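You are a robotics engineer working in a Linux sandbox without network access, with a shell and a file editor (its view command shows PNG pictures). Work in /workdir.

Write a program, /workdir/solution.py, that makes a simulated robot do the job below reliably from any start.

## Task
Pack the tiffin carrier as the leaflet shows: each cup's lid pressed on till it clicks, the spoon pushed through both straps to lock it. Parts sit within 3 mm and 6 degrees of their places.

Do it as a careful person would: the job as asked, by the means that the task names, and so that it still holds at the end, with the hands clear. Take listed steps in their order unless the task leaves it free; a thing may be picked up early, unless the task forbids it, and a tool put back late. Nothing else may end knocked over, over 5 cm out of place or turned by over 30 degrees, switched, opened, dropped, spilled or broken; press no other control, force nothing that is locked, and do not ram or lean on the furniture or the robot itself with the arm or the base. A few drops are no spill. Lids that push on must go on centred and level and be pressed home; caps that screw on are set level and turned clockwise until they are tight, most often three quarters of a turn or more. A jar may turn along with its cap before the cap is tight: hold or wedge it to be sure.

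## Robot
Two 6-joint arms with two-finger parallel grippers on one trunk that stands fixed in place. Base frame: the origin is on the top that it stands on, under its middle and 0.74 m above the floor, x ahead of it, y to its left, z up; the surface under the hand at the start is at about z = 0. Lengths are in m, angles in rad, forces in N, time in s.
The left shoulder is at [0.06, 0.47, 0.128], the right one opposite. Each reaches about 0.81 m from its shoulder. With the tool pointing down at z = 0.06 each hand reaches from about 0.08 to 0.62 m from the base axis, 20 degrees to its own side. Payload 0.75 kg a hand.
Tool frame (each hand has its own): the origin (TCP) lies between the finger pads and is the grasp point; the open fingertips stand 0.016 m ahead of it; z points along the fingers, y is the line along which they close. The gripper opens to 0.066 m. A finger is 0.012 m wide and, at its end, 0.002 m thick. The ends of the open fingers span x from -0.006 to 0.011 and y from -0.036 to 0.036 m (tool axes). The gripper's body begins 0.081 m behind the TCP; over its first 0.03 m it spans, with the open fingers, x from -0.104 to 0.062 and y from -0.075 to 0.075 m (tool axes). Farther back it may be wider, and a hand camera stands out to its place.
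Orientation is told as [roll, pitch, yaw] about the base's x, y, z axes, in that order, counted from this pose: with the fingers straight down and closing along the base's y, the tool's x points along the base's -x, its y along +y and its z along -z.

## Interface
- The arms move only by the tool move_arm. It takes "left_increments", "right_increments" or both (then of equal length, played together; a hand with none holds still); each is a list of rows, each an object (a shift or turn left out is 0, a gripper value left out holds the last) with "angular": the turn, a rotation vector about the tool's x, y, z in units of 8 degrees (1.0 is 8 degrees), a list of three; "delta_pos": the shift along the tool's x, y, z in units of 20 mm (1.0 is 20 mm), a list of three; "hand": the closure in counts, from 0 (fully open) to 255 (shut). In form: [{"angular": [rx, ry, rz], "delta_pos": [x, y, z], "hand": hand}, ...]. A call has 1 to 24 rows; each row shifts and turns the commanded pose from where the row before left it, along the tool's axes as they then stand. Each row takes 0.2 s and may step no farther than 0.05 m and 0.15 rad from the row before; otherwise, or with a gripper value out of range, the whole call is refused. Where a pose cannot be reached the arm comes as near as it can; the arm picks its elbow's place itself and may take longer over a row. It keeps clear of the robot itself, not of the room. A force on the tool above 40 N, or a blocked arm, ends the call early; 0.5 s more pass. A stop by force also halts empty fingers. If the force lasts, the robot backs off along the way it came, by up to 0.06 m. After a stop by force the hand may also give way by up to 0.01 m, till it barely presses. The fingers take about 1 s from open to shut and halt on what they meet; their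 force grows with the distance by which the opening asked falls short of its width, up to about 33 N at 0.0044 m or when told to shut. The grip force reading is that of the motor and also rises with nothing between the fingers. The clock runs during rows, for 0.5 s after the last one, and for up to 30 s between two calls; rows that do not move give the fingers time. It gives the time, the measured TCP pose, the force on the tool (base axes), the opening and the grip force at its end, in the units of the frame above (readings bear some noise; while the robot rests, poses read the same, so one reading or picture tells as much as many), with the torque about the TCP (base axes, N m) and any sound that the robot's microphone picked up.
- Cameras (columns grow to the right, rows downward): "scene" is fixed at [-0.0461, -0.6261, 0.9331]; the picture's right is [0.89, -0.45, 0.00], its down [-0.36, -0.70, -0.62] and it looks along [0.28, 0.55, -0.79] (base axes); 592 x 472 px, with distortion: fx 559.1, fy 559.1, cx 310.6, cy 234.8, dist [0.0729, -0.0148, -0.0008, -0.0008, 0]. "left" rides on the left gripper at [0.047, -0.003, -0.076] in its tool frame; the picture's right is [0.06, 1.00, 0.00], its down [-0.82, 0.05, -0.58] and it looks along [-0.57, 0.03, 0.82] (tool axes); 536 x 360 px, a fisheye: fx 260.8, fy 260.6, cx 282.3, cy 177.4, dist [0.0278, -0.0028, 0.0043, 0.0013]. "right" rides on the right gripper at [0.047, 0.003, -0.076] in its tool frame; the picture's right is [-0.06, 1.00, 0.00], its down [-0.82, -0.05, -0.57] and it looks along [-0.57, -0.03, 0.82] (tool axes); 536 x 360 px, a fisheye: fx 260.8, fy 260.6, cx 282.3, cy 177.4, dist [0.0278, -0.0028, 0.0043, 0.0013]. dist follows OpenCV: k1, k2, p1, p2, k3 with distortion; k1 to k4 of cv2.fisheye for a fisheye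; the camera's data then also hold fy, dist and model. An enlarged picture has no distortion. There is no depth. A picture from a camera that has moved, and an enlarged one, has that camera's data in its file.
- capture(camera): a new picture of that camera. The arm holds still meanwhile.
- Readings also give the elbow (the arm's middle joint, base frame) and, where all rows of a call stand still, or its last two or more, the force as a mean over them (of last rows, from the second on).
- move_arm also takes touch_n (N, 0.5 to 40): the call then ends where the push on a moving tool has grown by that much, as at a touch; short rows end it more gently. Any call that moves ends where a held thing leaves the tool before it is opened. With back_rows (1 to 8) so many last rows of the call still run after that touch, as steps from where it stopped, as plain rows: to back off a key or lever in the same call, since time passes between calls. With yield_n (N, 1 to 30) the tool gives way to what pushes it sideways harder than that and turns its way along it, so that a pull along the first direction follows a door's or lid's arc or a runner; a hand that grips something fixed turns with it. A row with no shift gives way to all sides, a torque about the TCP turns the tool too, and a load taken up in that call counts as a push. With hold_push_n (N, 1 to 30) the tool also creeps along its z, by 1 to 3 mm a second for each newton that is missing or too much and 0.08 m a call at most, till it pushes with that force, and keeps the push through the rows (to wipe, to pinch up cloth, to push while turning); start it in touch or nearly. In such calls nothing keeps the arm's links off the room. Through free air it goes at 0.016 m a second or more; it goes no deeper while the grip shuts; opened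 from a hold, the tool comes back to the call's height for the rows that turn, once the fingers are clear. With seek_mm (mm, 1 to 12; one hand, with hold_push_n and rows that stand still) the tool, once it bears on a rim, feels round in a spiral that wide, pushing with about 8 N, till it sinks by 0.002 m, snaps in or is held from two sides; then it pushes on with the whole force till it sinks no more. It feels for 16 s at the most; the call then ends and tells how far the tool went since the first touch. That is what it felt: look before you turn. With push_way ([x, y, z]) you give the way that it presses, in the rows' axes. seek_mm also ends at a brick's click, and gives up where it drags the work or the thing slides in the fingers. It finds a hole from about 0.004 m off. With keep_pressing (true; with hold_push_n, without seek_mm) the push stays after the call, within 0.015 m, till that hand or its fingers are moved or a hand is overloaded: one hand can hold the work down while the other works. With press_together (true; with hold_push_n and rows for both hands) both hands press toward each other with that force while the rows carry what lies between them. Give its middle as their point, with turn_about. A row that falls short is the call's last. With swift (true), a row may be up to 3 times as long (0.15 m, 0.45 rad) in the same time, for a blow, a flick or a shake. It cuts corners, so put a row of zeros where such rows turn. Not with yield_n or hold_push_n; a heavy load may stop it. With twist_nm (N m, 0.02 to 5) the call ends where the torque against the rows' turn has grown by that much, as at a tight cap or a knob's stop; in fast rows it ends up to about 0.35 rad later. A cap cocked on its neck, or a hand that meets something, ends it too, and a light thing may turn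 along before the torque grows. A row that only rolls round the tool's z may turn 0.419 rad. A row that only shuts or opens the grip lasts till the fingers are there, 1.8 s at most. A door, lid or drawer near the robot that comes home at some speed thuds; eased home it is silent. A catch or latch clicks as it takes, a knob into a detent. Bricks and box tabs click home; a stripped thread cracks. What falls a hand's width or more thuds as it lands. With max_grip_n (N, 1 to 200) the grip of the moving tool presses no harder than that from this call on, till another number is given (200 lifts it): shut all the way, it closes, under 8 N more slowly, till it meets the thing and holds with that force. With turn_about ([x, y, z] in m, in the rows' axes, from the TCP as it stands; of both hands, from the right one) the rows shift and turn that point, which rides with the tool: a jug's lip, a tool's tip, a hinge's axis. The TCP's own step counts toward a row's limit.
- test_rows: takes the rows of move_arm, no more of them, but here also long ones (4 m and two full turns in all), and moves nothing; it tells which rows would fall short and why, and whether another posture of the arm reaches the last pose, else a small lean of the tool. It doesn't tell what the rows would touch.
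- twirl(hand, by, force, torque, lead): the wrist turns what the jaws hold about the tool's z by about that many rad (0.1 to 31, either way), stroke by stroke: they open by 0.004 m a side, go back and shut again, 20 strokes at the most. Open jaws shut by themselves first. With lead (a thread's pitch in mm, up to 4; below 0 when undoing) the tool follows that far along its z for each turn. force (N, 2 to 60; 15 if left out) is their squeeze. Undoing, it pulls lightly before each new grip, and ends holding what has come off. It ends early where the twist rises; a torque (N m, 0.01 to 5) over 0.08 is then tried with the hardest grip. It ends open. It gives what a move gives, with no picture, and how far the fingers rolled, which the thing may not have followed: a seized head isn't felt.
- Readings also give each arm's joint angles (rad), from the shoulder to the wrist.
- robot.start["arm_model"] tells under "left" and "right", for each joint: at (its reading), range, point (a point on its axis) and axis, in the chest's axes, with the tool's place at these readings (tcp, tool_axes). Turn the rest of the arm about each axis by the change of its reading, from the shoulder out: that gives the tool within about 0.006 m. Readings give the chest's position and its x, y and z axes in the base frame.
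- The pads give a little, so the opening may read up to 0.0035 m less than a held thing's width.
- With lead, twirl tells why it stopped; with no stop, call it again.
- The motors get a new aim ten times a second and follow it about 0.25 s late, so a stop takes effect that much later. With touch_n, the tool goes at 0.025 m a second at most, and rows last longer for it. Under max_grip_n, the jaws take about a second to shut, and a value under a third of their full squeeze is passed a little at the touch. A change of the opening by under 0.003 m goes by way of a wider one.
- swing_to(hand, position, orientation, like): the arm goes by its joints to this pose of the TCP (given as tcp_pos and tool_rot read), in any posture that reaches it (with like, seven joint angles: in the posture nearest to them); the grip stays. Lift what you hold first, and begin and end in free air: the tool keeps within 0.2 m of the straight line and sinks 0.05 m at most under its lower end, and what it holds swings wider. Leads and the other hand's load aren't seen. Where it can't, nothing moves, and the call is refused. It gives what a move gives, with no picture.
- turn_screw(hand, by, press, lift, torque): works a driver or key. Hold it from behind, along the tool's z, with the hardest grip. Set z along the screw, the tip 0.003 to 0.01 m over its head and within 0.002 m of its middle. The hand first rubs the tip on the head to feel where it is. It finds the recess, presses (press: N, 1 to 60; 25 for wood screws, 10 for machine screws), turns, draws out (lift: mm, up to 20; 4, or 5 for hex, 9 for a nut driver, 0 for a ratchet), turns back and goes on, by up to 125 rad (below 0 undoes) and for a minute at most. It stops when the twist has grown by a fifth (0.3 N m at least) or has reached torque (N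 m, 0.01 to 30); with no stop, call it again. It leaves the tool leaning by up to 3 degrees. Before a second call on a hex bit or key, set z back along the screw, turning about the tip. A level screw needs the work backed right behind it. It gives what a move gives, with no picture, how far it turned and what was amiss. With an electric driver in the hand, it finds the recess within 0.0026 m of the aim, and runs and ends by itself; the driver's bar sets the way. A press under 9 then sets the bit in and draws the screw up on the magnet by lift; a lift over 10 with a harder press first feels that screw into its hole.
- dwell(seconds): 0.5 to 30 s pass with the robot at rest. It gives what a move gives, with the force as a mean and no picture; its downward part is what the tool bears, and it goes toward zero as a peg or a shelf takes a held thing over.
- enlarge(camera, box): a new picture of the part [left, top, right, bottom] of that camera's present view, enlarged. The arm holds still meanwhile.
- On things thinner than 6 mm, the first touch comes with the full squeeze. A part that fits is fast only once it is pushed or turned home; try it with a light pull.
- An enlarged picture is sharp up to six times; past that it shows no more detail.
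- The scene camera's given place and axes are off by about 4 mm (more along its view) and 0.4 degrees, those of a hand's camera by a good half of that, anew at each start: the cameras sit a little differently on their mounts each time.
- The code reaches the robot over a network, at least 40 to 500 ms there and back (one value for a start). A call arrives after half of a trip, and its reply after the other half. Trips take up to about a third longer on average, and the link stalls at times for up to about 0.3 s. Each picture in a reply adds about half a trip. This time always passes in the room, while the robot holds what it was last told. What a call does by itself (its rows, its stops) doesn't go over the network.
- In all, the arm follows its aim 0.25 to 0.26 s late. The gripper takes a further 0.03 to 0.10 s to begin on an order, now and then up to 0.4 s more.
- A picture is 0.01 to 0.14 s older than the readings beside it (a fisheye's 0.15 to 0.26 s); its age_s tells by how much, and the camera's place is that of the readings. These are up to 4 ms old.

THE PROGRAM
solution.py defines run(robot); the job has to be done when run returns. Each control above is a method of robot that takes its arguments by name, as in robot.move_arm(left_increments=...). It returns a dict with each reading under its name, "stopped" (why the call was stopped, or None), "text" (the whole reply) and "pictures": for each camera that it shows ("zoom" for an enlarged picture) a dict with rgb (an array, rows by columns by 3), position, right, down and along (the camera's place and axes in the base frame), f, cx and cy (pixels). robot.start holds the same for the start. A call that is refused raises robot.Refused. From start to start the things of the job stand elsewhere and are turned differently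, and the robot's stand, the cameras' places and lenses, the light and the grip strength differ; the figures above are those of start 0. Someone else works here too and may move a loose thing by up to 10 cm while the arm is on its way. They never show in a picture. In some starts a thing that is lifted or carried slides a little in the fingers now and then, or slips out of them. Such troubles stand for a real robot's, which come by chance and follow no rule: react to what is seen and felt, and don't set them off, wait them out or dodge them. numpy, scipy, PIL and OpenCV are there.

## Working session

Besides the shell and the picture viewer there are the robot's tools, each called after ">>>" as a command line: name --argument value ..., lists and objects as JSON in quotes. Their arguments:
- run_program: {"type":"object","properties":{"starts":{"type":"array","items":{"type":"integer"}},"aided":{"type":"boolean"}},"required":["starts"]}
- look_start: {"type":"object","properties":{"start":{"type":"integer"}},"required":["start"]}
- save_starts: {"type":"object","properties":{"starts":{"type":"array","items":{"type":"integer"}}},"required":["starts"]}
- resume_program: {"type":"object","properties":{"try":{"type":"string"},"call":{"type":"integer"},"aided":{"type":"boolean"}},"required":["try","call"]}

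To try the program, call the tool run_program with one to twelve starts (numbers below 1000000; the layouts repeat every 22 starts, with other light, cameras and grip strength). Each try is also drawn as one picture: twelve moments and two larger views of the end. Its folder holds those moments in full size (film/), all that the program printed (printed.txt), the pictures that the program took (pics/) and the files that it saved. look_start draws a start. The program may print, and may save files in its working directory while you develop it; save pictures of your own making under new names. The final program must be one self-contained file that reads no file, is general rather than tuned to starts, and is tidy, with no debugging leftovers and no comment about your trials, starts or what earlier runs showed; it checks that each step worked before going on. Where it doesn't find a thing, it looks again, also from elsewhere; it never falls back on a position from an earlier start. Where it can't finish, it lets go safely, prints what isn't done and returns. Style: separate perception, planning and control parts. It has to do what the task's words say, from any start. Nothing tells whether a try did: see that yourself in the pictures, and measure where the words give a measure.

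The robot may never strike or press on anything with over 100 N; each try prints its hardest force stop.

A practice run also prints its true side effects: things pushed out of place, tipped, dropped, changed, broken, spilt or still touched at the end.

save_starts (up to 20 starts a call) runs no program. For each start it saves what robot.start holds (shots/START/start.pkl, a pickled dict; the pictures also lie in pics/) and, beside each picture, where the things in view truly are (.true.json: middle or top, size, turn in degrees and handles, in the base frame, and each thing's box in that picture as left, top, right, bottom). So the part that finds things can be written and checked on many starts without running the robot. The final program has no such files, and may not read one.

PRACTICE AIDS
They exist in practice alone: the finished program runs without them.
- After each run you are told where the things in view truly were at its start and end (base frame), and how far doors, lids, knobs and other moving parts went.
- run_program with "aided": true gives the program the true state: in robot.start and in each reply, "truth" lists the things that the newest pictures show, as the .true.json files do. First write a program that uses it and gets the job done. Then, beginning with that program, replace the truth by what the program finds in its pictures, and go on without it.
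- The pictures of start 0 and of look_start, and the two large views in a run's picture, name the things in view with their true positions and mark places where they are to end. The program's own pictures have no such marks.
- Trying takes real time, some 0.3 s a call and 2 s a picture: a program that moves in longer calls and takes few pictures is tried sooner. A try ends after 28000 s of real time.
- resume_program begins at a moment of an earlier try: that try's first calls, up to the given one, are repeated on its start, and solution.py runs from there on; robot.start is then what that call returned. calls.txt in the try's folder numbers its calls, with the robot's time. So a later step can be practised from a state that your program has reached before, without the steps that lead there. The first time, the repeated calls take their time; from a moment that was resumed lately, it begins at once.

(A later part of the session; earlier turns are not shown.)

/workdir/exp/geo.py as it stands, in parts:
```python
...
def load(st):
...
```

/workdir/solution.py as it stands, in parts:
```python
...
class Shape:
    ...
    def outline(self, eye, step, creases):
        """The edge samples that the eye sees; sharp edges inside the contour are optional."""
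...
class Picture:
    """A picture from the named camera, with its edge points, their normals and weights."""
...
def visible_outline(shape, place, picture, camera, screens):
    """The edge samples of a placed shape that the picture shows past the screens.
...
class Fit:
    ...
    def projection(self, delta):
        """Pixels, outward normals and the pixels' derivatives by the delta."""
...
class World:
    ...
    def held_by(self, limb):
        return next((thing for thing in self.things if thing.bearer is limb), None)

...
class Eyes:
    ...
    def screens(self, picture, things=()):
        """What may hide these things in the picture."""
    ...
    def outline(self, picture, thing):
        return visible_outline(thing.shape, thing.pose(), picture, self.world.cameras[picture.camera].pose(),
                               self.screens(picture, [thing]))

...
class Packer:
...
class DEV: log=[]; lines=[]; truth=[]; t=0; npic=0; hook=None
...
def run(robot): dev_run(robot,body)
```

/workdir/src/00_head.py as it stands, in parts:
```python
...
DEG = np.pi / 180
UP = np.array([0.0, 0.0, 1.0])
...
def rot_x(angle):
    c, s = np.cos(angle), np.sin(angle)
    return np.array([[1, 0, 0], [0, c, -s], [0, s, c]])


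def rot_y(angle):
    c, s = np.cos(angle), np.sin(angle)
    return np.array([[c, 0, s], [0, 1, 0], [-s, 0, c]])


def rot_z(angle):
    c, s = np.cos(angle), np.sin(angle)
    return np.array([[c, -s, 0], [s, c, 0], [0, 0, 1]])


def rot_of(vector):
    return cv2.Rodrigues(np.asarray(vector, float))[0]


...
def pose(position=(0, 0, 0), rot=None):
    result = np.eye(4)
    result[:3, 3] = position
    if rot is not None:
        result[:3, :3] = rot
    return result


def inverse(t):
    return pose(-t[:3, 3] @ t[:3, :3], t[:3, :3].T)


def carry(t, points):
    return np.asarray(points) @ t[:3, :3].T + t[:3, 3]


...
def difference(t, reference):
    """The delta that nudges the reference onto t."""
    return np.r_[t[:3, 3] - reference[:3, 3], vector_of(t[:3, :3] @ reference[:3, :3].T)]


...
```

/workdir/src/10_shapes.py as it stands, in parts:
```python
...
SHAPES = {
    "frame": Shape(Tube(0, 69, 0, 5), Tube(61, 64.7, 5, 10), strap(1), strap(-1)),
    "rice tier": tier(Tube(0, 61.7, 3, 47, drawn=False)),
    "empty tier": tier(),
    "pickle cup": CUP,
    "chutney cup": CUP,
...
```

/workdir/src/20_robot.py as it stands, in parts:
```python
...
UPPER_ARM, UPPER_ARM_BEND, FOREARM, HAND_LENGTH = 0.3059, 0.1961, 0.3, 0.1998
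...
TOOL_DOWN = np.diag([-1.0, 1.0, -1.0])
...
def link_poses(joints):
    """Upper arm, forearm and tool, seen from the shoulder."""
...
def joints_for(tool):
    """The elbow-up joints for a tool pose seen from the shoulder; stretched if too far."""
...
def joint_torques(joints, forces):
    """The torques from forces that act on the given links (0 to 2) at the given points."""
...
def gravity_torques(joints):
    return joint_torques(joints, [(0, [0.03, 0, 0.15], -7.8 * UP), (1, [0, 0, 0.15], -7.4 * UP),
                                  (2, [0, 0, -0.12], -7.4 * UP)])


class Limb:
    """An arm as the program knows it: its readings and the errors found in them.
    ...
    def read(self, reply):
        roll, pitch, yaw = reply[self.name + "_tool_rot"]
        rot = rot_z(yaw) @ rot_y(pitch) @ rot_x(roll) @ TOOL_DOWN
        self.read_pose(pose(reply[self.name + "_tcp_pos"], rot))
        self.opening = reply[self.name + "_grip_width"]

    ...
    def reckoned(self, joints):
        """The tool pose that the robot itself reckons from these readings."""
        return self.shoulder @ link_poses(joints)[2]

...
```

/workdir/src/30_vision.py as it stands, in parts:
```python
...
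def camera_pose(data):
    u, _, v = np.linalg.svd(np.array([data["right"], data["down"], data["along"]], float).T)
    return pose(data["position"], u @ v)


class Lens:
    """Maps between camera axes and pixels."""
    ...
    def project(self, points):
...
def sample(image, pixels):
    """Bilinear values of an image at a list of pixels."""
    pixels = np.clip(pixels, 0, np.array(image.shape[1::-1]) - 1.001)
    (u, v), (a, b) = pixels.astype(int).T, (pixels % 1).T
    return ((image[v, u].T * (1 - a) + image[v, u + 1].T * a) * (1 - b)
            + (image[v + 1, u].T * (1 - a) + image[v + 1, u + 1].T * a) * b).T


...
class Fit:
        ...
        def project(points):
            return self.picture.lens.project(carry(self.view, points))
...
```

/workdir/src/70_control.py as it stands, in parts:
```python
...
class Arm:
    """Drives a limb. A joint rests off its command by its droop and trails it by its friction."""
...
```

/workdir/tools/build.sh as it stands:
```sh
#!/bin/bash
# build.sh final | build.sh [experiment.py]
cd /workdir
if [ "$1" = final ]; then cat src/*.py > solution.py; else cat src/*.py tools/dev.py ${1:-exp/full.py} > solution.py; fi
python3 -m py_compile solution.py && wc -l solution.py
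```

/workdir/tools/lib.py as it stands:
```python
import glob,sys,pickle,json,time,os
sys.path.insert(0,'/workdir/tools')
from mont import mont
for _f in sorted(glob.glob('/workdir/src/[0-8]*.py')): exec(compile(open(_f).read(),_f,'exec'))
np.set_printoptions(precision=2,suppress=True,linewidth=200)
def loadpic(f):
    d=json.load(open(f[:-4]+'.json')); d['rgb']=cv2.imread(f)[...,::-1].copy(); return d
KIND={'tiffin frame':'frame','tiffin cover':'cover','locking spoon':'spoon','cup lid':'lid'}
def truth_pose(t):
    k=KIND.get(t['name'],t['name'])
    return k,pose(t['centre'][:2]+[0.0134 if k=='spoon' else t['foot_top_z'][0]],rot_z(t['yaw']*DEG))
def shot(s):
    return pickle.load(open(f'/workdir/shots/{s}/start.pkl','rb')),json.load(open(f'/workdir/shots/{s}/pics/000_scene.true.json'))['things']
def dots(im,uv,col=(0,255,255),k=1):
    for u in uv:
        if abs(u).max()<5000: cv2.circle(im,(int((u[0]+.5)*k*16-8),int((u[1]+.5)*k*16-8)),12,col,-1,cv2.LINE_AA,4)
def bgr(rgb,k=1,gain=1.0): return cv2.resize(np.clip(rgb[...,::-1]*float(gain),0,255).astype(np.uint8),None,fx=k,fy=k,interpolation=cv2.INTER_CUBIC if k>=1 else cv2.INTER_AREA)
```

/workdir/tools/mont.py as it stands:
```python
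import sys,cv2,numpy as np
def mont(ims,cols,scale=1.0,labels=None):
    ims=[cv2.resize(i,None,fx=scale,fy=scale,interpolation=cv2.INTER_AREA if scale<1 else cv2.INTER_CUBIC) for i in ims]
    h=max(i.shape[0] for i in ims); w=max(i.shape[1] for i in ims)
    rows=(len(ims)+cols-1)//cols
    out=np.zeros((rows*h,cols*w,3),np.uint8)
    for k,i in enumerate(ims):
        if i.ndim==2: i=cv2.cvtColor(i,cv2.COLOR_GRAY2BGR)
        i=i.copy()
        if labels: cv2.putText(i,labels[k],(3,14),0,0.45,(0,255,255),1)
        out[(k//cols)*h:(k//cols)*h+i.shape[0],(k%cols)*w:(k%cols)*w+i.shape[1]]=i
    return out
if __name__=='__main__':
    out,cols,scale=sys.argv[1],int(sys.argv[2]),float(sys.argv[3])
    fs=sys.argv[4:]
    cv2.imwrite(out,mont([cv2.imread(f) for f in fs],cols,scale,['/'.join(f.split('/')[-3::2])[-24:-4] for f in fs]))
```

```bash
cd /workdir && sed -n '247,295p' runs/010_start10/dev.txt | cut -c1-150 | grep -v press; echo; sed -n '/take lid/,/seat/p' runs/010_start5/dev.txt | cut -c1-150 | tail -42; tail -22 runs/010_start7/dev.txt | head -8 | cut -c1-150
```

```text
208   326    see left lid True n 113 q 0.73 sur 0 [-0.1 -1.   0.7] [ 0.2 -0.2 -0. ] err [-1.7 -1.8 -0.3] tilt 0.6/1
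208   326 inhand [ 0.2 -1.2 -1.2  3.2  1.6  4. ]
211   337   mv l [350 160 173] miss [-2.2  0.9 -2.9] dq [-2.9 -0.4 10.4 -0.9 -1.2 -0.9] F [-5.0, 7.4, -6.6]
212   337    see left lid True n 113 q 0.69 sur 64 [-1.4 -1.3  0.4] [ 3.6 -4.9 -0.1] err [-0.3  0.3  0.2] tilt 5.9/6
212   337    see left frame True n 471 q 0.80 sur 2 [ 0.1  0.4 -0.5] [0.1 0.1 0.5] err [-1.   0.1 -0.3] yaw -0.1 tilt 0.0/0
213   337    see scene frame True n 1188 q 0.76 sur 1 [ 0.2  0.1 -0.1] [-0.  0.  0.] err [-1.   0.1 -0.3] yaw -0.1 tilt 0.0/0
213   337    see scene lid True n 57 q 0.68 sur 7 [ 0.2 -0.  -0.9] [ 3.5 -2.   0.1] err [-0.3  0.8  0.3] tilt 6.5/6
214   340   mv l [354 161 161] miss [-1.5  0.   0.7] dq [-1.4 -3.7  2.  -3.6  1.7  0.2] F [-1.4, 1.9, -0.8]
215   342   mv l [355 161 160] miss [-0.5  0.3 -0.3] dq [-1.2 -0.3  1.8  1.3  0.9 -0.5] F [-3.6, 6.6, -5.2]
216   343   mv l [355 161 160] miss [-0.5 -0.2  0. ] dq [ 0.2 -0.9  0.4 -3.5 -0.2  2.3] F [-3.1, 6.1, -4.5]
217   345   mv l [355 161 160] miss [-0.6 -0.2  0.2] dq [ 0.1 -1.3  0.2 -3.5  0.4  2.3] F [-1.9, 2.5, -2.6]
218   346   mv l [356 161 160] miss [ 0.3 -0.  -0.3] dq [-0.1  2.1 -1.6  1.3  1.6  0.8] F [3.4, -3.9, 0.8]
219   346    see left lid True n 110 q 0.70 sur 1 [-0.2 -0.1  0.5] [-0.5  0.1  0. ] err [-0.7 -0.1  0. ] tilt 0.2/1
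219   346    see left frame True n 482 q 0.79 sur 1 [-0.4 -0.  -0.2] [0.  0.  0.1] err [-1.1  0.1 -0.3] yaw -0.1 tilt 0.0/0
220   346    see scene frame True n 1157 q 0.79 sur 0 [ 0.1  0.1 -0. ] [ 0. -0.  0.] err [-1.1  0.1 -0.3] yaw -0.1 tilt 0.0/0
220   346    see scene lid True n 73 q 0.67 sur 9 [ 0.2 -0.3 -0.6] [ 2.8 -1.  -0. ] err [-0.4 -0.2 -0.1] tilt 0.3/1
220   346 inhand [  -0.1   -0.3    0.4 -114.1   -3.5  -13.5]
221   348   mv l [355 161 156] miss [-0.8 -0.5 -1.3] dq [-1.6  1.4  2.2 -1.3 -1.8  0.1] F [-1.5, 1.8, -3.1]
222   350   mv l [356 161 156] miss [ 0.4 -0.6 -0.4] dq [-1.3  2.4 -1.6  2.8 -0.7  0.4] F [0.1, 1.8, -3.2]
223   351   mv l [355 160 156] miss [-0.8 -1.  -0.4] dq [-2.4  0.2  0.8 -1.1 -2.  -3.8] F [1.3, -0.4, -1.3]
224   352   mv l [355 160 156] miss [-0.6 -0.8 -0.4] dq [-1.8 -0.3  1.5 -1.  -2.9 -1.3] F [2.1, -3.3, 1.5]
225   354   mv l [356 161 157] miss [-0.1  0.  -0.2] dq [-0.4  1.2 -0.9  0.5  1.8 -0. ] F [0.5, 0.4, -2.3]
226   356   mv l [356 161 146] miss [-0.1 -0.2 -2.1] dq [-0.3  5.1 -0.4 -0.6  0.3 -0.6] F [-2.9, 3.3, -4.9]
227   358   mv l [356 161 131] miss [ 0.3 -0.3  0.7] dq [-0.2  0.2 -2.6  1.   1.6 -3.1] F [5.5, -6.7, 2.9]
228   359   mv l [355 161 125] miss [-0.3  0.1 -0. ] dq [-0.4  0.5 -0.6 -0.8  2.2  3.6] F [2.2, -3.0, 0.4]
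229   361   !! move_arm None ['heard: snap']
229   361   mv l [355 161 121] miss [-0.2  0.2  1.5] dq [-0.3 -4.8  2.1  0.6 -1.4  1.4] F [-0.6, 1.5, -1.8]
230   362 err [-0.6  0.   0.9] tilt 0.3/1
231   364 err [-0.6  0.8  0.6] tilt 0.3/1
232   365 err [-0.5  0.8  0.2] tilt 0.3/0
233   366 err [-0.4  0.8  0.2] tilt 0.3/0
234   368 err [-0.3  0.8  0.1] tilt 0.4/0
235   369 err [-0.2  0.8  0. ] tilt 0.4/0
238   371   grip 20.0 -> 20.1 0.0
239   374   mv l [356 162 170] miss [-0.8  1.  -0.8] dq [ 1.3 -3.6  7.1 -3.1 -3.3 -2.2] F [-4.4, 5.3, -6.0]
240   374    see left lid True n 144 q 0.92 sur 4 [-0.9  3.6 -0.6] [ 0.7  0.3 -0. ] err [ 0.2  0.8 -0.2] tilt 0.4/0
240   374    see left frame True n 629 q 0.77 sur 3 [-0.   0.4 -0.5] [ 0.1  0.1 -0.4] err [-1.   0.1 -0.3] yaw -0.1 tilt 0.0/0
241   374    see scene frame True n 1291 q 0.76 sur 5 [ 0.4  0.8 -0. ] [ 0.  -0.   0.3] err [-1.   0.1 -0.3] yaw -0.1 tilt 0.0/0
241   374    see scene lid True n 140 q 0.82 sur 2 [ 0.   0.7 -0. ] [ 0.1  0.1 -0. ] err [-0.   0.6  0.5] tilt 0.3/0
241   374 seat [-2.7 -0.3  1.   0.9  6.2 -4.5] [([0.376, 0.136, 0.102], [0.0, 0.203], -84.0, 0), ([0.375, 0.137, 0.036], [0.005, 0.067], -84.0, 0), ([
241   374 == take empty tier left cost 0.3/0.0
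242   376   grip 66.0 -> 66.0 0.1
244   386   mv l [450 526 129] miss [-0.8 -0.6 -1. ] dq [-2.2  0.5  2.7  2.2  0.4  2.4] F [4.8, 0.9, 0.6]

212   305    see left lid True n 107 q 0.83 sur 0 [ 0.2 -0.3  1.1] [ 0.6 -0.6 -0. ] err [-0.   0.5  1.1] tilt 0.9/0
212   305 inhand [ -0.1  -0.    0.9   1.7 -13.6  -0.7]
215   315   mv l [359 132 174] miss [-0.3  0.3  0.5] dq [ 1.1 -5.9  6.8 -2.9 -6.4  4.4] F [3.6, -4.6, -0.6]
216   315    see left lid True n 108 q 0.80 sur 1 [-0.2 -0.3  0.1] [ 0.3 -0.6 -0. ] err [-0.3 -0.6  1.2] tilt 0.3/1
216   315    see left frame True n 415 q 0.72 sur 9 [-0.3  0.5  0.7] [0.1 0.2 0.8] err [ 0.2  0.5 -0.3] yaw 0.3 tilt 0.0/0
217   315    see scene frame True n 1499 q 0.77 sur 1 [-0.   0.2  0.1] [-0.   0.   0.1] err [ 0.2  0.5 -0.3] yaw 0.3 tilt 0.0/0
218   317   mv l [359 133 160] miss [-0.3  1.   1.5] dq [-1.6 -3.8  1.8  5.1  2.9  0.2] F [-4.8, 4.2, -3.6]
219   318   mv l [360 132 160] miss [1.3 0.2 1.1] dq [ 1.6 -3.4  1.2  2.1 -5.1  0.1] F [8.5, -10.4, 4.4]
220   320   mv l [359 132 159] miss [-0.2 -0.   0.6] dq [ 0.2 -3.5  2.8 -1.5 -3.1  0.4] F [3.4, -5.8, 1.5]
221   321   mv l [359 131 159] miss [-0.3 -0.4  0.4] dq [-1.7 -2.9  3.2  1.2 -4.4 -0.6] F [7.1, -9.2, 4.7]
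222   322   mv l [359 132 157] miss [-0.4  0.1 -2. ] dq [ 0.2  0.1  6.4 -2.1 -5.7 -0.9] F [8.6, -13.5, 4.2]
223   324   mv l [358 132 157] miss [-0.7  0.4 -1.6] dq [-0.4 -0.2  5.7 -1.  -2.8 -1.3] F [0.6, -0.8, -1.9]
224   324    see left lid True n 109 q 0.83 sur 0 [-0.1 -0.2  0.2] [ 0.  -0.4 -0. ] err [ 0.3 -0.4  0.7] tilt 0.1/1
224   324    see left frame True n 559 q 0.67 sur 3 [ 0.  -0.1 -0.2] [0.  0.1 0.3] err [ 0.2  0.5 -0.3] yaw 0.3 tilt 0.0/0
225   324    see scene frame True n 1454 q 0.77 sur 1 [-0.   0.2  0.1] [-0.   0.   0.1] err [ 0.2  0.5 -0.3] yaw 0.3 tilt 0.0/0
225   324 inhand [-0.1  0.3  1.1 -3.2 -6.2  2.1]
226   326   mv l [359 131 156] miss [-0.5 -0.6  0.2] dq [-0.9 -1.4  1.3 -1.5 -2.6  0.1] F [5.5, -9.4, 3.6]
227   327   mv l [359 131 156] miss [-0.4 -0.4 -0. ] dq [-1.1  0.7 -1.1 -0.2  1.   0. ] F [6.9, -10.4, 5.0]
228   328   mv l [359 133 145] miss [ 0.1  1.2 -2. ] dq [ 1.9  1.   5.4 -0.1 -2.1 -1.4] F [1.4, -2.0, -0.7]
229   330   mv l [359 131 127] miss [-0.5 -0.5 -1.7] dq [-1.8  5.5 -2.2  0.4  2.4 -0.6] F [2.0, -0.8, -2.5]
230   332   mv l [359 131 124] miss [-0.5 -0.4  0.5] dq [-1.2  0.7 -2.7 -0.5  3.7 -5.4] F [7.5, -11.6, 2.7]
231   333   !! move_arm None ['heard: snap']
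231   333   mv l [358 132 120] miss [-0.8  0.1  1.1] dq [-0.7 -3.   0.9 -1.6  1.9 -1.4] F [-5.6, 6.3, -3.4]
232   334   press [-0. -0. -2.] off [ 0.1  0.1  0.7 -2.9 -0.7  0.9] F [0.6, -2.1, 10.3]
232   334 err [ 0.4 -0.7  0.2] tilt 0.2/0
233   336   press [-0. -0. -4.] off [ 0.1  0.1  0.6 -2.9 -0.7  0.9] F [1.2, 0.0, 13.4]
233   336 err [ 0.4 -0.7  0.1] tilt 0.2/0
234   337   press [-0. -0. -6.] off [ 0.1  0.2  0.4 -2.9 -0.7  0.9] F [2.4, -3.0, 17.6]
234   337 err [ 0.4 -0.6 -0.1] tilt 0.2/0
235   338   press [-0. -0. -8.] off [ 0.1  0.2  0.3 -2.9 -0.7  0.8] F [4.0, -5.3, 22.4]
235   338 err [ 0.4 -0.6 -0.2] tilt 0.2/0
236   339   press [ -0.  -0. -11.] off [-0.1 -0.1  0.1 -2.9 -0.7  0.8] F [1.5, -1.6, 26.5]
236   339 err [ 0.2 -0.9 -0.4] tilt 0.2/0
237   341   press [ -0.  -0. -14.] off [-0.1 -0.1 -0.  -2.9 -0.7  0.8] F [3.9, -5.7, 33.3]
237   341 err [ 0.2 -0.9 -0.5] tilt 0.2/0
240   343   grip 20.0 -> 20.3 0.0
241   345   mv l [360 131 171] miss [ 0.3 -0.3  0. ] dq [-0.3 -2.9  4.1  0.9 -6.8 -6.5] F [6.2, -8.5, 4.4]
242   345    see left lid True n 139 q 0.96 sur 1 [ 0.2  0.9 -2.1] [-0.2 -0.3  0.1] err [ 0.3 -0.1 -1.5] tilt 0.5/0
242   345    see left frame True n 672 q 0.77 sur 5 [ 0.2  0.3 -0.7] [ 0.1  0.1 -0.5] err [ 0.2  0.5 -0.3] yaw 0.3 tilt 0.0/0
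243   345    see scene frame True n 1560 q 0.73 sur 1 [-0.   0.2  0.1] [-0.  -0.   0.1] err [ 0.2  0.5 -0.3] yaw 0.3 tilt 0.0/0
243   345    see scene lid True n 122 q 0.70 sur 7 [ 0.3  0.9 -0.6] [ 0.8  1.  -0.3] err [ 0.3 -0.1 -0.9] tilt 0.1/0
243   345 seat [-0.5 -0.1 -0.5  1.  -0.9 -2.3] [([0.375, 0.103, 0.102], [0.0, 0.203], -92.0, 0), ([0.375, 0.103, 0.036], [0.005, 0.067], 88.0, 0), ([0
 20    28   grip 18.0 -> 18.3 0.1
 21    30   mv l [ 93 240  90] miss [-0.4 -0.4 -0.5] dq [-3.4  2.3 -0.1  2.1 -2.  -2.6] F [2.1, -0.6, -1.5]
 22    30    see left rice tier True n 229 q 0.77 sur 1 [-0.4  0.2  0.2] [-0.   0.1 -0. ] err [-1.   1.1  0. ] yaw 0.5 tilt 0.0/0
 23    33   mv l [ 93 241  68] miss [-0.5  0.7 -0.4] dq [-0.2 -2.1  3.4 -2.2 -1.9  1.3] F [0.3, -3.9, -0.7]
 24    34   mv l [ 94 241  65] miss [0.4 0.3 0.1] dq [ 1.2 -0.5  0.1  1.2  1.1  0.3] F [-0.9, -2.2, -1.2]
 25    35   grip 0.0 -> 3.3 33.3
 26    38   mv l [ 94 241 105] miss [-0.3 -0.  -0. ] dq [-2.6 -2.1  1.9  1.7 -2.8 -2. ] F [-1.1, -0.6, -5.5]
 27    38 Traceback (most recent call last):
```

```bash
cd /workdir && cat > /tmp/a.py <<'E'
exec(open('/workdir/tools/lib.py').read())
np.set_printoptions(precision=1)
C=Arm.COMPLIANCE
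def series(r,h='left'):
    st,log=pickle.load(open(f'runs/{r}/log.pkl','rb')); L=Limb(h,st); out=[]
    for i,(name,kw,d) in enumerate(log):
        if name=='swing_to' and kw['hand']==h:
            a,b,c=kw['orientation']; aim=pose(kw['position'],rot_z(c)@rot_y(b)@rot_x(a)@TOOL_DOWN)
        if name=='move_arm' and h+'_increments' in kw:
            for row in kw[h+'_increments']: aim=aim@pose(np.array(row.get('delta_pos',[0,0,0]))*.02,rot_of(np.array(row.get('angular',[0,0,0]))*8*DEG))
            L.read(d); q=L.joints; qc=joints_for(inverse(L.shoulder)@aim)
            F=np.array(d[h+'_force']);M=np.array(d[h+'_wrist_torque'])
            up,fo,to=link_poses(q)
            axes=np.array([UP,up[:3,1],up[:3,1],fo[:3,2],fo[:3,:3]@rot_z(q[3])[:,1],to[:3,2]])
            T=joint_torques(q,[(2,[0,0,-HAND_LENGTH],F)])+axes@M
            out.append((i+1,len(kw[h+'_increments']),q,qc,T,gravity_torques(q),np.array(d[h+'_joint angles'])[[0,1,3,4,5,6]]*[-1,1,1,-1,1,-1]))
    return L,out
L,S=series('010_start10')
R=[];Q=[]
for i,n,q,qc,T,G,qj in S:
    res=q-qc-C*T-Arm.DROOP[0]-Arm.DROOP[1]*G; R.append(res);Q.append(qc)
    if 214<=i<=239: print(i,n,res*1e3,difference(L.reckoned(qc+res),L.reckoned(qc))*1e3,(qj-q)*1e3)
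R=np.array(R);Q=np.array(Q); print(R.mean(0)*1e3,R.std(0)*1e3)
for j in range(6):
    fs=np.arange(20,1500,0.2); p=np.array([abs(np.mean((R[:,j]-R[:,j].mean())*np.exp(2j*np.pi*f*Q[:,j]))) for f in fs])/R[:,j].std(); print(j,1e3/fs[p.argmax()],p.max())
E
python3 /tmp/a.py
```

```text
214 7 [-1.7 -0.6  0.   2.7 -0.8 -0.8] [-0.  -0.3  0.4  0.3 -3.1 -1.7] [-0.1 -0.4  1.6  0.6 -1.  -0. ]
215 3 [-6.3 -2.1 -5.7 -2.7  1.7 -0.7] [-1.7 -2.9  2.4 -6.6 -1.7 -4.7] [-0.2 -0.8  0.8 -1.4 -0.2  0.6]
216 3 [-4.7 -0.8 -5.  -2.4  2.7 -1.9] [-1.4 -2.1  1.7 -4.4 -0.4 -1.7] [-0.7 -0.2  0.2  0.4  0.8 -0.2]
217 3 [-0.4 -3.2 -3.  -0.9 -0.7  1.4] [ 0.2 -0.8  2.2 -5.7 -3.1 -1.8] [-0.5  0.2 -1.6  0.4  0.3 -0.1]
218 3 [-3.6 -4.6  0.6  2.8 -2.8 -0.4] [-0.5 -1.   1.9 -3.9 -6.2 -4.5] [-0.3 -1.2  0.2 -1.4 -0.9  1.3]
221 3 [-1.8 -2.7 -1.2  1.3 -2.3  2.6] [ 0.  -0.9  1.6 -3.7 -4.1 -5.2] [-0.9 -0.4 -1.7 -0.8 -0.   1.7]
222 3 [-6.9 -2.  -3.7  1.6  0.8 -3.8] [-1.4 -2.4  2.  -3.8 -4.9 -3.2] [-1.1 -1.4  0.1  0.  -1.2  1.4]
223 3 [-7.7 -2.6  0.9  0.6 -2.7 -3.7] [-2.1 -2.4  0.8 -4.  -3.6 -5. ] [-0.1  0.8 -2.3 -1.   0.1  1.6]
224 3 [-3.1 -1.   4.8  2.5 -7.7 -2.1] [-0.4 -1.  -0.9 -2.1 -4.1 -3.7] [-0.7  1.3 -3.1  0.8  1.1 -0.8]
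225 3 [-6.4 -4.7 -3.3  3.1 -2.6 -2.5] [-0.8 -2.5  3.1 -7.2 -9.  -5.2] [-0.1 -0.2 -0.6 -0.6  0.3  1.9]
226 5 [-0.1  0.8 -5.7  2.4  1.9 -1.5] [ 1.  -0.6  1.5 -1.4 -4.2  1.5] [-0.1  0.3  0.7  0.4 -0.4 -0. ]
227 7 [-6.1 -2.   3.6  3.  -5.5 -4.8] [-1.3 -1.7 -0.1 -2.6 -5.1 -3.9] [ 0.  -0.2 -0.5 -1.   0.2  1.6]
228 4 [-3.6 -1.   0.8  1.8 -2.   3.2] [-0.7 -1.   0.2  0.  -1.9 -7.7] [ 0.2  0.7 -1.7 -0.7  1.6  0.8]
229 4 [-4.  -3.   0.1  1.1  0.  -1.3] [-1.1 -1.   1.3 -2.  -2.8 -3.1] [ 0.3  0.9 -0.4 -0.7  0.1 -0. ]
230 3 [-5.2 10.5  3.4  4.1 -4.9  2.3] [ -1.1  -1.   -5.1   9.9   3.2 -10. ] [-0.3  0.  -0.  -1.6 -0.7  1.3]
231 3 [-6.2 18.1  2.2  7.6  2.5 -8.2] [-1.5  0.2 -7.6 21.1  5.7 -0.2] [ 0.5  0.3 -0.2 -0.7  0.1  1.6]
232 3 [ 2.2 18.3 11.8  4.7 -8.3 -6.2] [ -0.1   2.9 -10.6  18.7   9.    4.3] [ 0.3 -0.3 -0.7 -0.8  1.2 -0.2]
233 3 [ 2.3 21.4 11.5  9.9 -6.3 -5. ] [  0.5   3.8 -11.4  25.9   8.    1.8] [ 0.1 -0.5 -0.4 -0.8  1.2 -0.4]
234 3 [  5.1  27.4  22.8  20.8 -11.   -9.2] [  1.2   8.  -16.2  41.    7.1   3.1] [ 0.   0.5 -2.2  0.7  1.9  1.8]
235 3 [ 1.2 35.7 23.4 17.8 -8.1 -7. ] [ -1.2   7.7 -19.7  49.2  16.5  -1.2] [ 0.7 -0.3 -0.8 -1.3  1.3  1.2]
236 1 [  4.    1.4  12.1   3.  -11.3   1.3] [ 0.9  2.3 -3.9  3.6  0.4 -1.4] [-0.3  0.9 -1.   0.4  1.1  1.5]
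238 1 [  2.4  -5.8   8.2   3.1 -10.1   3.1] [ 0.9  1.1  0.2 -3.9 -5.4 -4.4] [-0.6  0.2 -0.5 -1.1 -0.8  0.3]
239 9 [ 0.6 -7.7 -1.3 -7.1 -3.9 -0.3] [ -0.5  -1.1   3.2 -14.6  -2.    0.7] [-0.5  1.6 -0.1 -0.8 -0.4  1.3]
[-1.2 -5.3  1.8  1.8 -4.3  0.5] [4.  7.1 5.9 4.7 4.9 3.7]
0 0.8724480893386874 0.1880590096268122
1 3.2051282051282155 0.2053002100939076
2 0.9135757354284701 0.22582153703662547
3 1.3433637829124172 0.24099718239531354
4 3.625815808556937 0.2201924327263713
5 1.6129032258064573 0.23780338810320392
```

```bash
cd /workdir && cat > tools/replay.py <<'E'
# replays a try's replies through its own program (or the present one); use: exec(open(..).read()) then play(run, ...)
import sys,pickle,json,glob,numpy as np,cv2
sys.path.insert(0,'/workdir/tools')
from mont import mont
class Halt(BaseException): pass
def load(run,own=True):
    f=f'/workdir/runs/{run}/solution.py' if own else '/workdir/solution.py'
    exec(compile(open(f).read(),f,'exec'),globals())
def loadlog(run):
    start,log=pickle.load(open(f'/workdir/runs/{run}/log.pkl','rb'))
    files=sorted((f for f in glob.glob(f'/workdir/runs/{run}/pics/*.png') if '/000_' not in f),key=lambda f:int(f.split('/')[-1].split('_')[0])); k=0
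    for name,kw,d in log:
        for c,p in d['pictures'].items(): p['file']=files[k] if k<len(files) else None; k+=1
    return start,log
def withrgb(p):
    im=cv2.imdecode(p['png'],1) if 'png' in p else cv2.imread(p['file'])
    return dict(p,rgb=im[...,::-1].copy())
class Replay:
    class Refused(Exception): pass
    def __init__(s,run,stop=None):
        s.start,s.log=loadlog(run); s.i=0; s.stop=stop or len(s.log)
    def __getattr__(s,name):
        def f(**kw):
            if s.i>=s.stop: raise Halt()
            n,k,d=s.log[s.i]
            if n!=name: print('DIVERGED at',s.i,n,name); raise Halt()
            s.i+=1
            return dict(d,pictures={c:withrgb(p) for c,p in d['pictures'].items()})
        return f
def dots(im,uv,col=(0,255,255),k=1,r=12):
    for u in uv:
        if abs(u).max()<5000: cv2.circle(im,(int((u[0]+.5)*k*16-8),int((u[1]+.5)*k*16-8)),r,col,-1,cv2.LINE_AA,4)
def bgr(rgb,k=1,gain=1.0): return cv2.resize(np.clip(rgb[...,::-1]*float(gain),0,255).astype(np.uint8),None,fx=k,fy=k,interpolation=cv2.INTER_CUBIC if k>=1 else cv2.INTER_AREA)
def play(name,stop=None,show=(),k=1.4,cols=2):
    ims={}; keep={}
    def hook(picture,anchor,fit):
        n=len(DEV.log); keep['picture']=picture
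        if n in show:
            if n not in ims: ims[n]=bgr(picture.rgb,k,min(2.5,200/np.percentile(picture.rgb,97)))
            px=fit.projection(fit.delta)[0]
            dots(ims[n],px[fit.hits>0],(0,255,255),k); dots(ims[n],px[fit.hits==0],(255,0,255),k)
    DEV.hook=hook; DEV.log=[]; DEV.lines=[]
    init=Packer.__init__
    def g(s,*a): init(s,*a); keep['P']=s
    Packer.__init__=g
    try: run(Replay(name,stop or (max(show) if show else None)))
    except Halt: pass
    Packer.__init__=init
    if ims: cv2.imwrite('/workdir/v/a.png',mont(list(ims.values()),min(cols,len(ims)),1,[str(n) for n in ims]))
    return keep
E
cat > /tmp/a.py <<'E'
exec(open('/workdir/tools/replay.py').read())
load('010_start7'); K=play('010_start7'); P=K['P']
st,log=loadlog('010_start7'); pic=Picture(withrgb(log[26][2]['pictures']['left']),'left')
t=P.world.held_by(P.world.limbs['left']); cam=P.world.cameras['left'].pose()
for sc in P.eyes.screens(pic,[t]):
    s,sh=visible_outline(t.shape,t.pose(),pic,cam,[sc]); print(len(s),'%.2f'%sh,end='; ')
print(P.eyes.outline(pic,t)[1])
load('010_start10'); K=play('010_start10',show=(27,34,35,126,127,219))
E
python3 /tmp/a.py
```

```text
ke(thing,tr)
    ~~~~~~^^^^^^^^^^
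  File "/workdir/runs/010_start7/solution.py", line 1305, in take
    raise Setback(f"the {thing.kind} is not in the hand")
Setback: the rice tier is not in the hand

313 0.60; 313 0.60; 313 0.60; 313 0.60; 313 0.60; 296 0.57; 147 0.28; 313 0.60; 313 0.60; 313 0.60; 313 0.60; 313 0.60; 313 0.60; 313 0.60; 313 0.60; 313 0.60; 313 0.60; 313 0.60; 313 0.60; 313 0.60; 313 0.60; 313 0.60; 313 0.60; 313 0.60; 313 0.60; 313 0.60; 313 0.60; 313 0.60; 313 0.60; 0.24904214559386972
```

View /workdir/v/a.png

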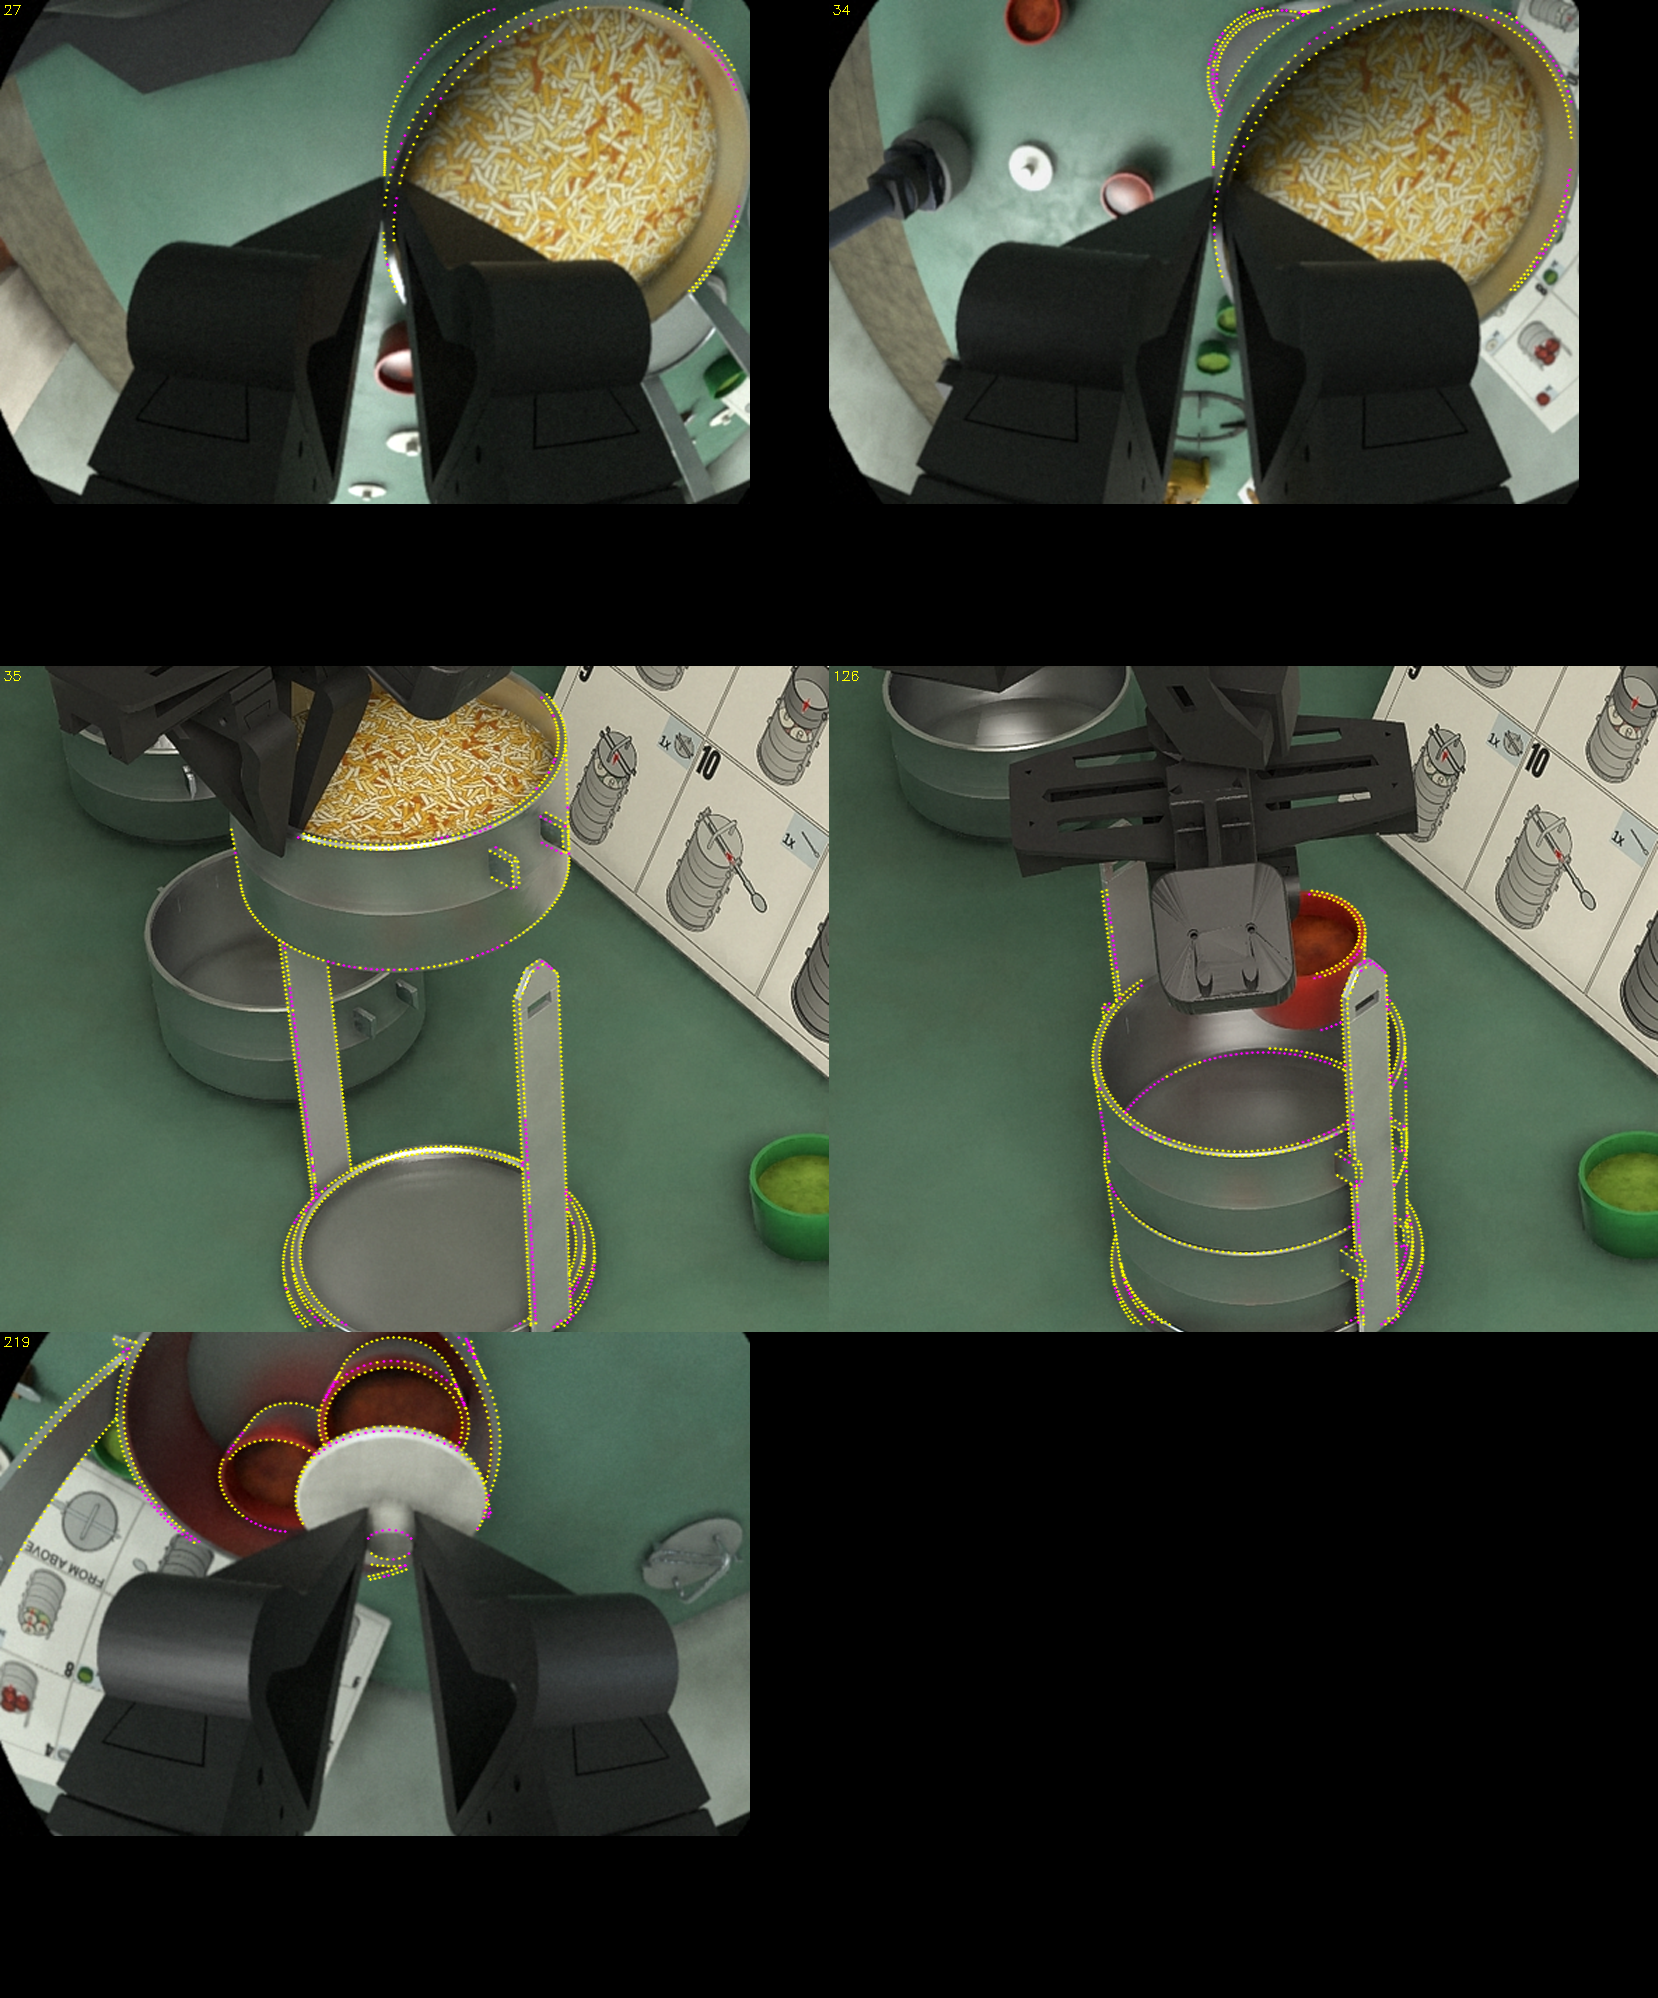

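```bash
cd /workdir
cat > /tmp/b.py <<'E'
src=open('/tmp/a0.py').read() if False else ''
exec(open('/workdir/tools/lib.py').read())
np.set_printoptions(precision=1)
def series(r,h='left'):
    st,log=pickle.load(open(f'runs/{r}/log.pkl','rb')); L=Limb(h,st); out={}; M0=inverse(L.pose())@camera_pose(st['pictures'][h]); N=[]
    for i,(name,kw,d) in enumerate(log):
        if name=='swing_to' and kw['hand']==h:
            a,b,c=kw['orientation']; aim=pose(kw['position'],rot_z(c)@rot_y(b)@rot_x(a)@TOOL_DOWN)
        if name=='move_arm' and h+'_increments' in kw:
            for row in kw[h+'_increments']: aim=aim@pose(np.array(row.get('delta_pos',[0,0,0]))*.02,rot_of(np.array(row.get('angular',[0,0,0]))*8*DEG))
            L.read(d); q=L.joints; qc=joints_for(inverse(L.shoulder)@aim)
            F=np.array(d[h+'_force']);M=np.array(d[h+'_wrist_torque'])
            up,fo,to=link_poses(q)
            axes=np.array([UP,up[:3,1],up[:3,1],fo[:3,2],fo[:3,:3]@rot_z(q[3])[:,1],to[:3,2]])
            qj=np.array(d[h+'_joint angles'])[[0,1,3,4,5,6]]*[-1,1,1,-1,1,-1]
            out[i+1]=(qj-qc,joint_torques(q,[(2,[0,0,-HAND_LENGTH],F)])+axes@M,gravity_torques(q))
        if name=='capture' and kw['camera']==h:
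            A,B,Cc=L.reckoned(q),L.reckoned(qj),camera_pose(d['pictures'][h])@inverse(M0)
            N.append([difference(inverse(B)@A,pose()),difference(inverse(Cc)@A,pose()),difference(inverse(Cc)@B,pose())])
    V=np.var(N,axis=0); print('noise tcp',np.sqrt(abs(V[0]+V[1]-V[2])/2)*1e4,'joints',np.sqrt(abs(V[0]-V[1]+V[2])/2)*1e4,'cam',np.sqrt(abs(-V[0]+V[1]+V[2])/2)*1e4)
    return out,log
for r,a,b in (('010_start10',230,235),('010_start5',232,237)):
    S,log=series(r)
    E=np.array([S[i][0] for i in range(a,b+1)]);T=np.array([S[i][1] for i in range(a,b+1)])
    print(np.c_[E*1e3,T[:,:3],T[:,3:]*10])
for r in ('010_start7','010_start13','010_start10','010_start5'):
    st,log=pickle.load(open(f'runs/{r}/log.pkl','rb'))
    print(r,[l[10:52] for l in open(f'runs/{r}/dev.txt') if ' seat ' in l][2:5])
import collections
C=collections.defaultdict(list)
for s in range(40):
    if s==4: continue
    st,tr=shot(s); p=st['pictures']['scene']; L=Lens(p); cam=camera_pose(p)
    for t in tr:
        k,T=truth_pose(t)
        if k not in SHAPES or k=='spoon': continue
        x0,y0,x1,y1=t['box']; sh=SHAPES[k]; uv=L.project(carry(inverse(cam),carry(T,sh.skin)))
        if abs(np.ptp(uv,axis=0)-[x1-x0,y1-y0]).max()>3: continue
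        off=np.array([x0+x1,y0+y1])/2-(uv.min(0)+uv.max(0))/2-.5
        r,h={'lid':(27,7),'pickle cup':(27,22),'chutney cup':(27,22),'rice tier':(63,55),'empty tier':(63,55),'cover':(64,9),'frame':(63,9)}[k]
        a=np.arange(60)*2.4; rr=np.sqrt(np.arange(60)/60)*r*.8e-3
        c=np.median(sample(p['rgb'],L.project(carry(inverse(cam),carry(T,np.c_[rr*np.cos(a),rr*np.sin(a),0*a+h*1e-3])))+off),axis=0)+2
        g=np.median(sample(p['rgb'],L.project(carry(inverse(cam),carry(T,np.c_[(r+22)*1e-3*np.cos(a),(r+22)*1e-3*np.sin(a),0*a+h*.5e-3])))+off),axis=0)+2
        C[k].append([*np.log([c[0]/c[1],c[1]/c[2],c.sum()/g.sum(),g[0]/g[1],g[1]/g[2]])])
np.set_printoptions(precision=2)
for k,v in C.items(): print(k,len(v),*[np.percentile(v,[0,3,50,97,100],axis=0)[:,j] for j in range(3)])
print(*[np.percentile(C['lid'],[0,3,50,97,100],axis=0)[:,j] for j in (3,4)])
E
python3 /tmp/b.py
```

```text
noise tcp [2.1 0.4 1.3 7.3 5.8 5.2] joints [2.2 2.3 2.6 7.1 7.  5.6] cam [2.2 1.8 1.5 8.6 6.6 4.3]
[[ -4.8  -8.7  -2.5   2.3   0.8   1.5   0.1  -5.3  -2.5   0.3   3.8  -0.3]
 [ -4.8 -14.   -5.    7.8   1.1   1.5   0.1  -7.   -2.8   0.7  -2.1   1. ]
 [ -4.8 -20.3  -7.4  11.4   1.5  -0.5  -0.6  -7.8  -5.4   2.7   5.6   0.7]
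 [ -4.8 -26.7  -9.8  15.    1.9  -0.5  -0.6  -9.   -6.    2.2   4.3   0.6]
 [ -4.8 -36.1 -13.5  22.3   0.4   1.5  -0.8 -11.1  -9.    0.7   6.3   1.1]
 [ -4.8 -45.6 -16.1  27.7   0.9   1.5  -0.6 -13.4 -10.    3.8   4.9   0.9]]
noise tcp [1.5 0.9 1.  5.  4.6 5.8] joints [3.1 2.8 2.9 8.9 9.5 8.8] cam [1.8 1.8 2.3 7.1 6.9 4.6]
[[ -0.9  -4.1   4.3  -1.1  -6.5  -3.8  -0.3  -4.2  -2.8  -1.7   3.2   0.3]
 [ -0.9 -11.    2.    1.3  -6.   -3.8   0.5  -5.9  -3.6  -0.9   3.2   0.5]
 [ -0.9 -15.9  -0.4   3.7  -5.4  -3.8   0.2  -7.1  -4.9  -0.4   4.9  -0. ]
 [ -0.9 -22.8  -0.8   6.   -4.8  -3.8   0.2  -8.8  -6.5  -0.5   5.2   0.1]
 [ -0.9 -33.1  -4.4   9.6  -6.   -3.8   0.2 -11.9  -7.7   1.1   2.4   0. ]
 [ -0.9 -43.4  -8.   13.2  -5.1  -3.8  -0.  -13.9  -9.6   0.9   6.1   0.5]]
010_start7 []
010_start13 ['seat [ 1.7  0.2  1.4  2.5 -6.5 21.5] [([0.', 'seat [ 0.3  1.   0.5 16.4 30.5  2.1] [([0.']
010_start10 ['seat [-1.5  2.3  1.  38.3 17.8 44.4] [([0.', 'seat [ 1.4 -0.5  0.5  0.8 11.4  6.2] [([0.', 'seat [-2.7 -0.3  1.   0.9  6.2 -4.5] [([0.']
010_start5 ['seat [  1.    2.8   1.2  28.   35.5 -27.9]', 'seat [  0.8  -0.4  -0.9  17.3  27.3 -36.7]', 'seat [-0.5 -0.1 -0.5  1.  -0.9 -2.3] [([0.']Traceback (most recent call last):
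  File "/tmp/b.py", line 37, in <module>
    x0,y0,x1,y1=t['box']; sh=SHAPES[k]; uv=L.project(carry(inverse(cam),carry(T,sh.skin)))
                ~^^^^^^^
KeyError: 'box'
```

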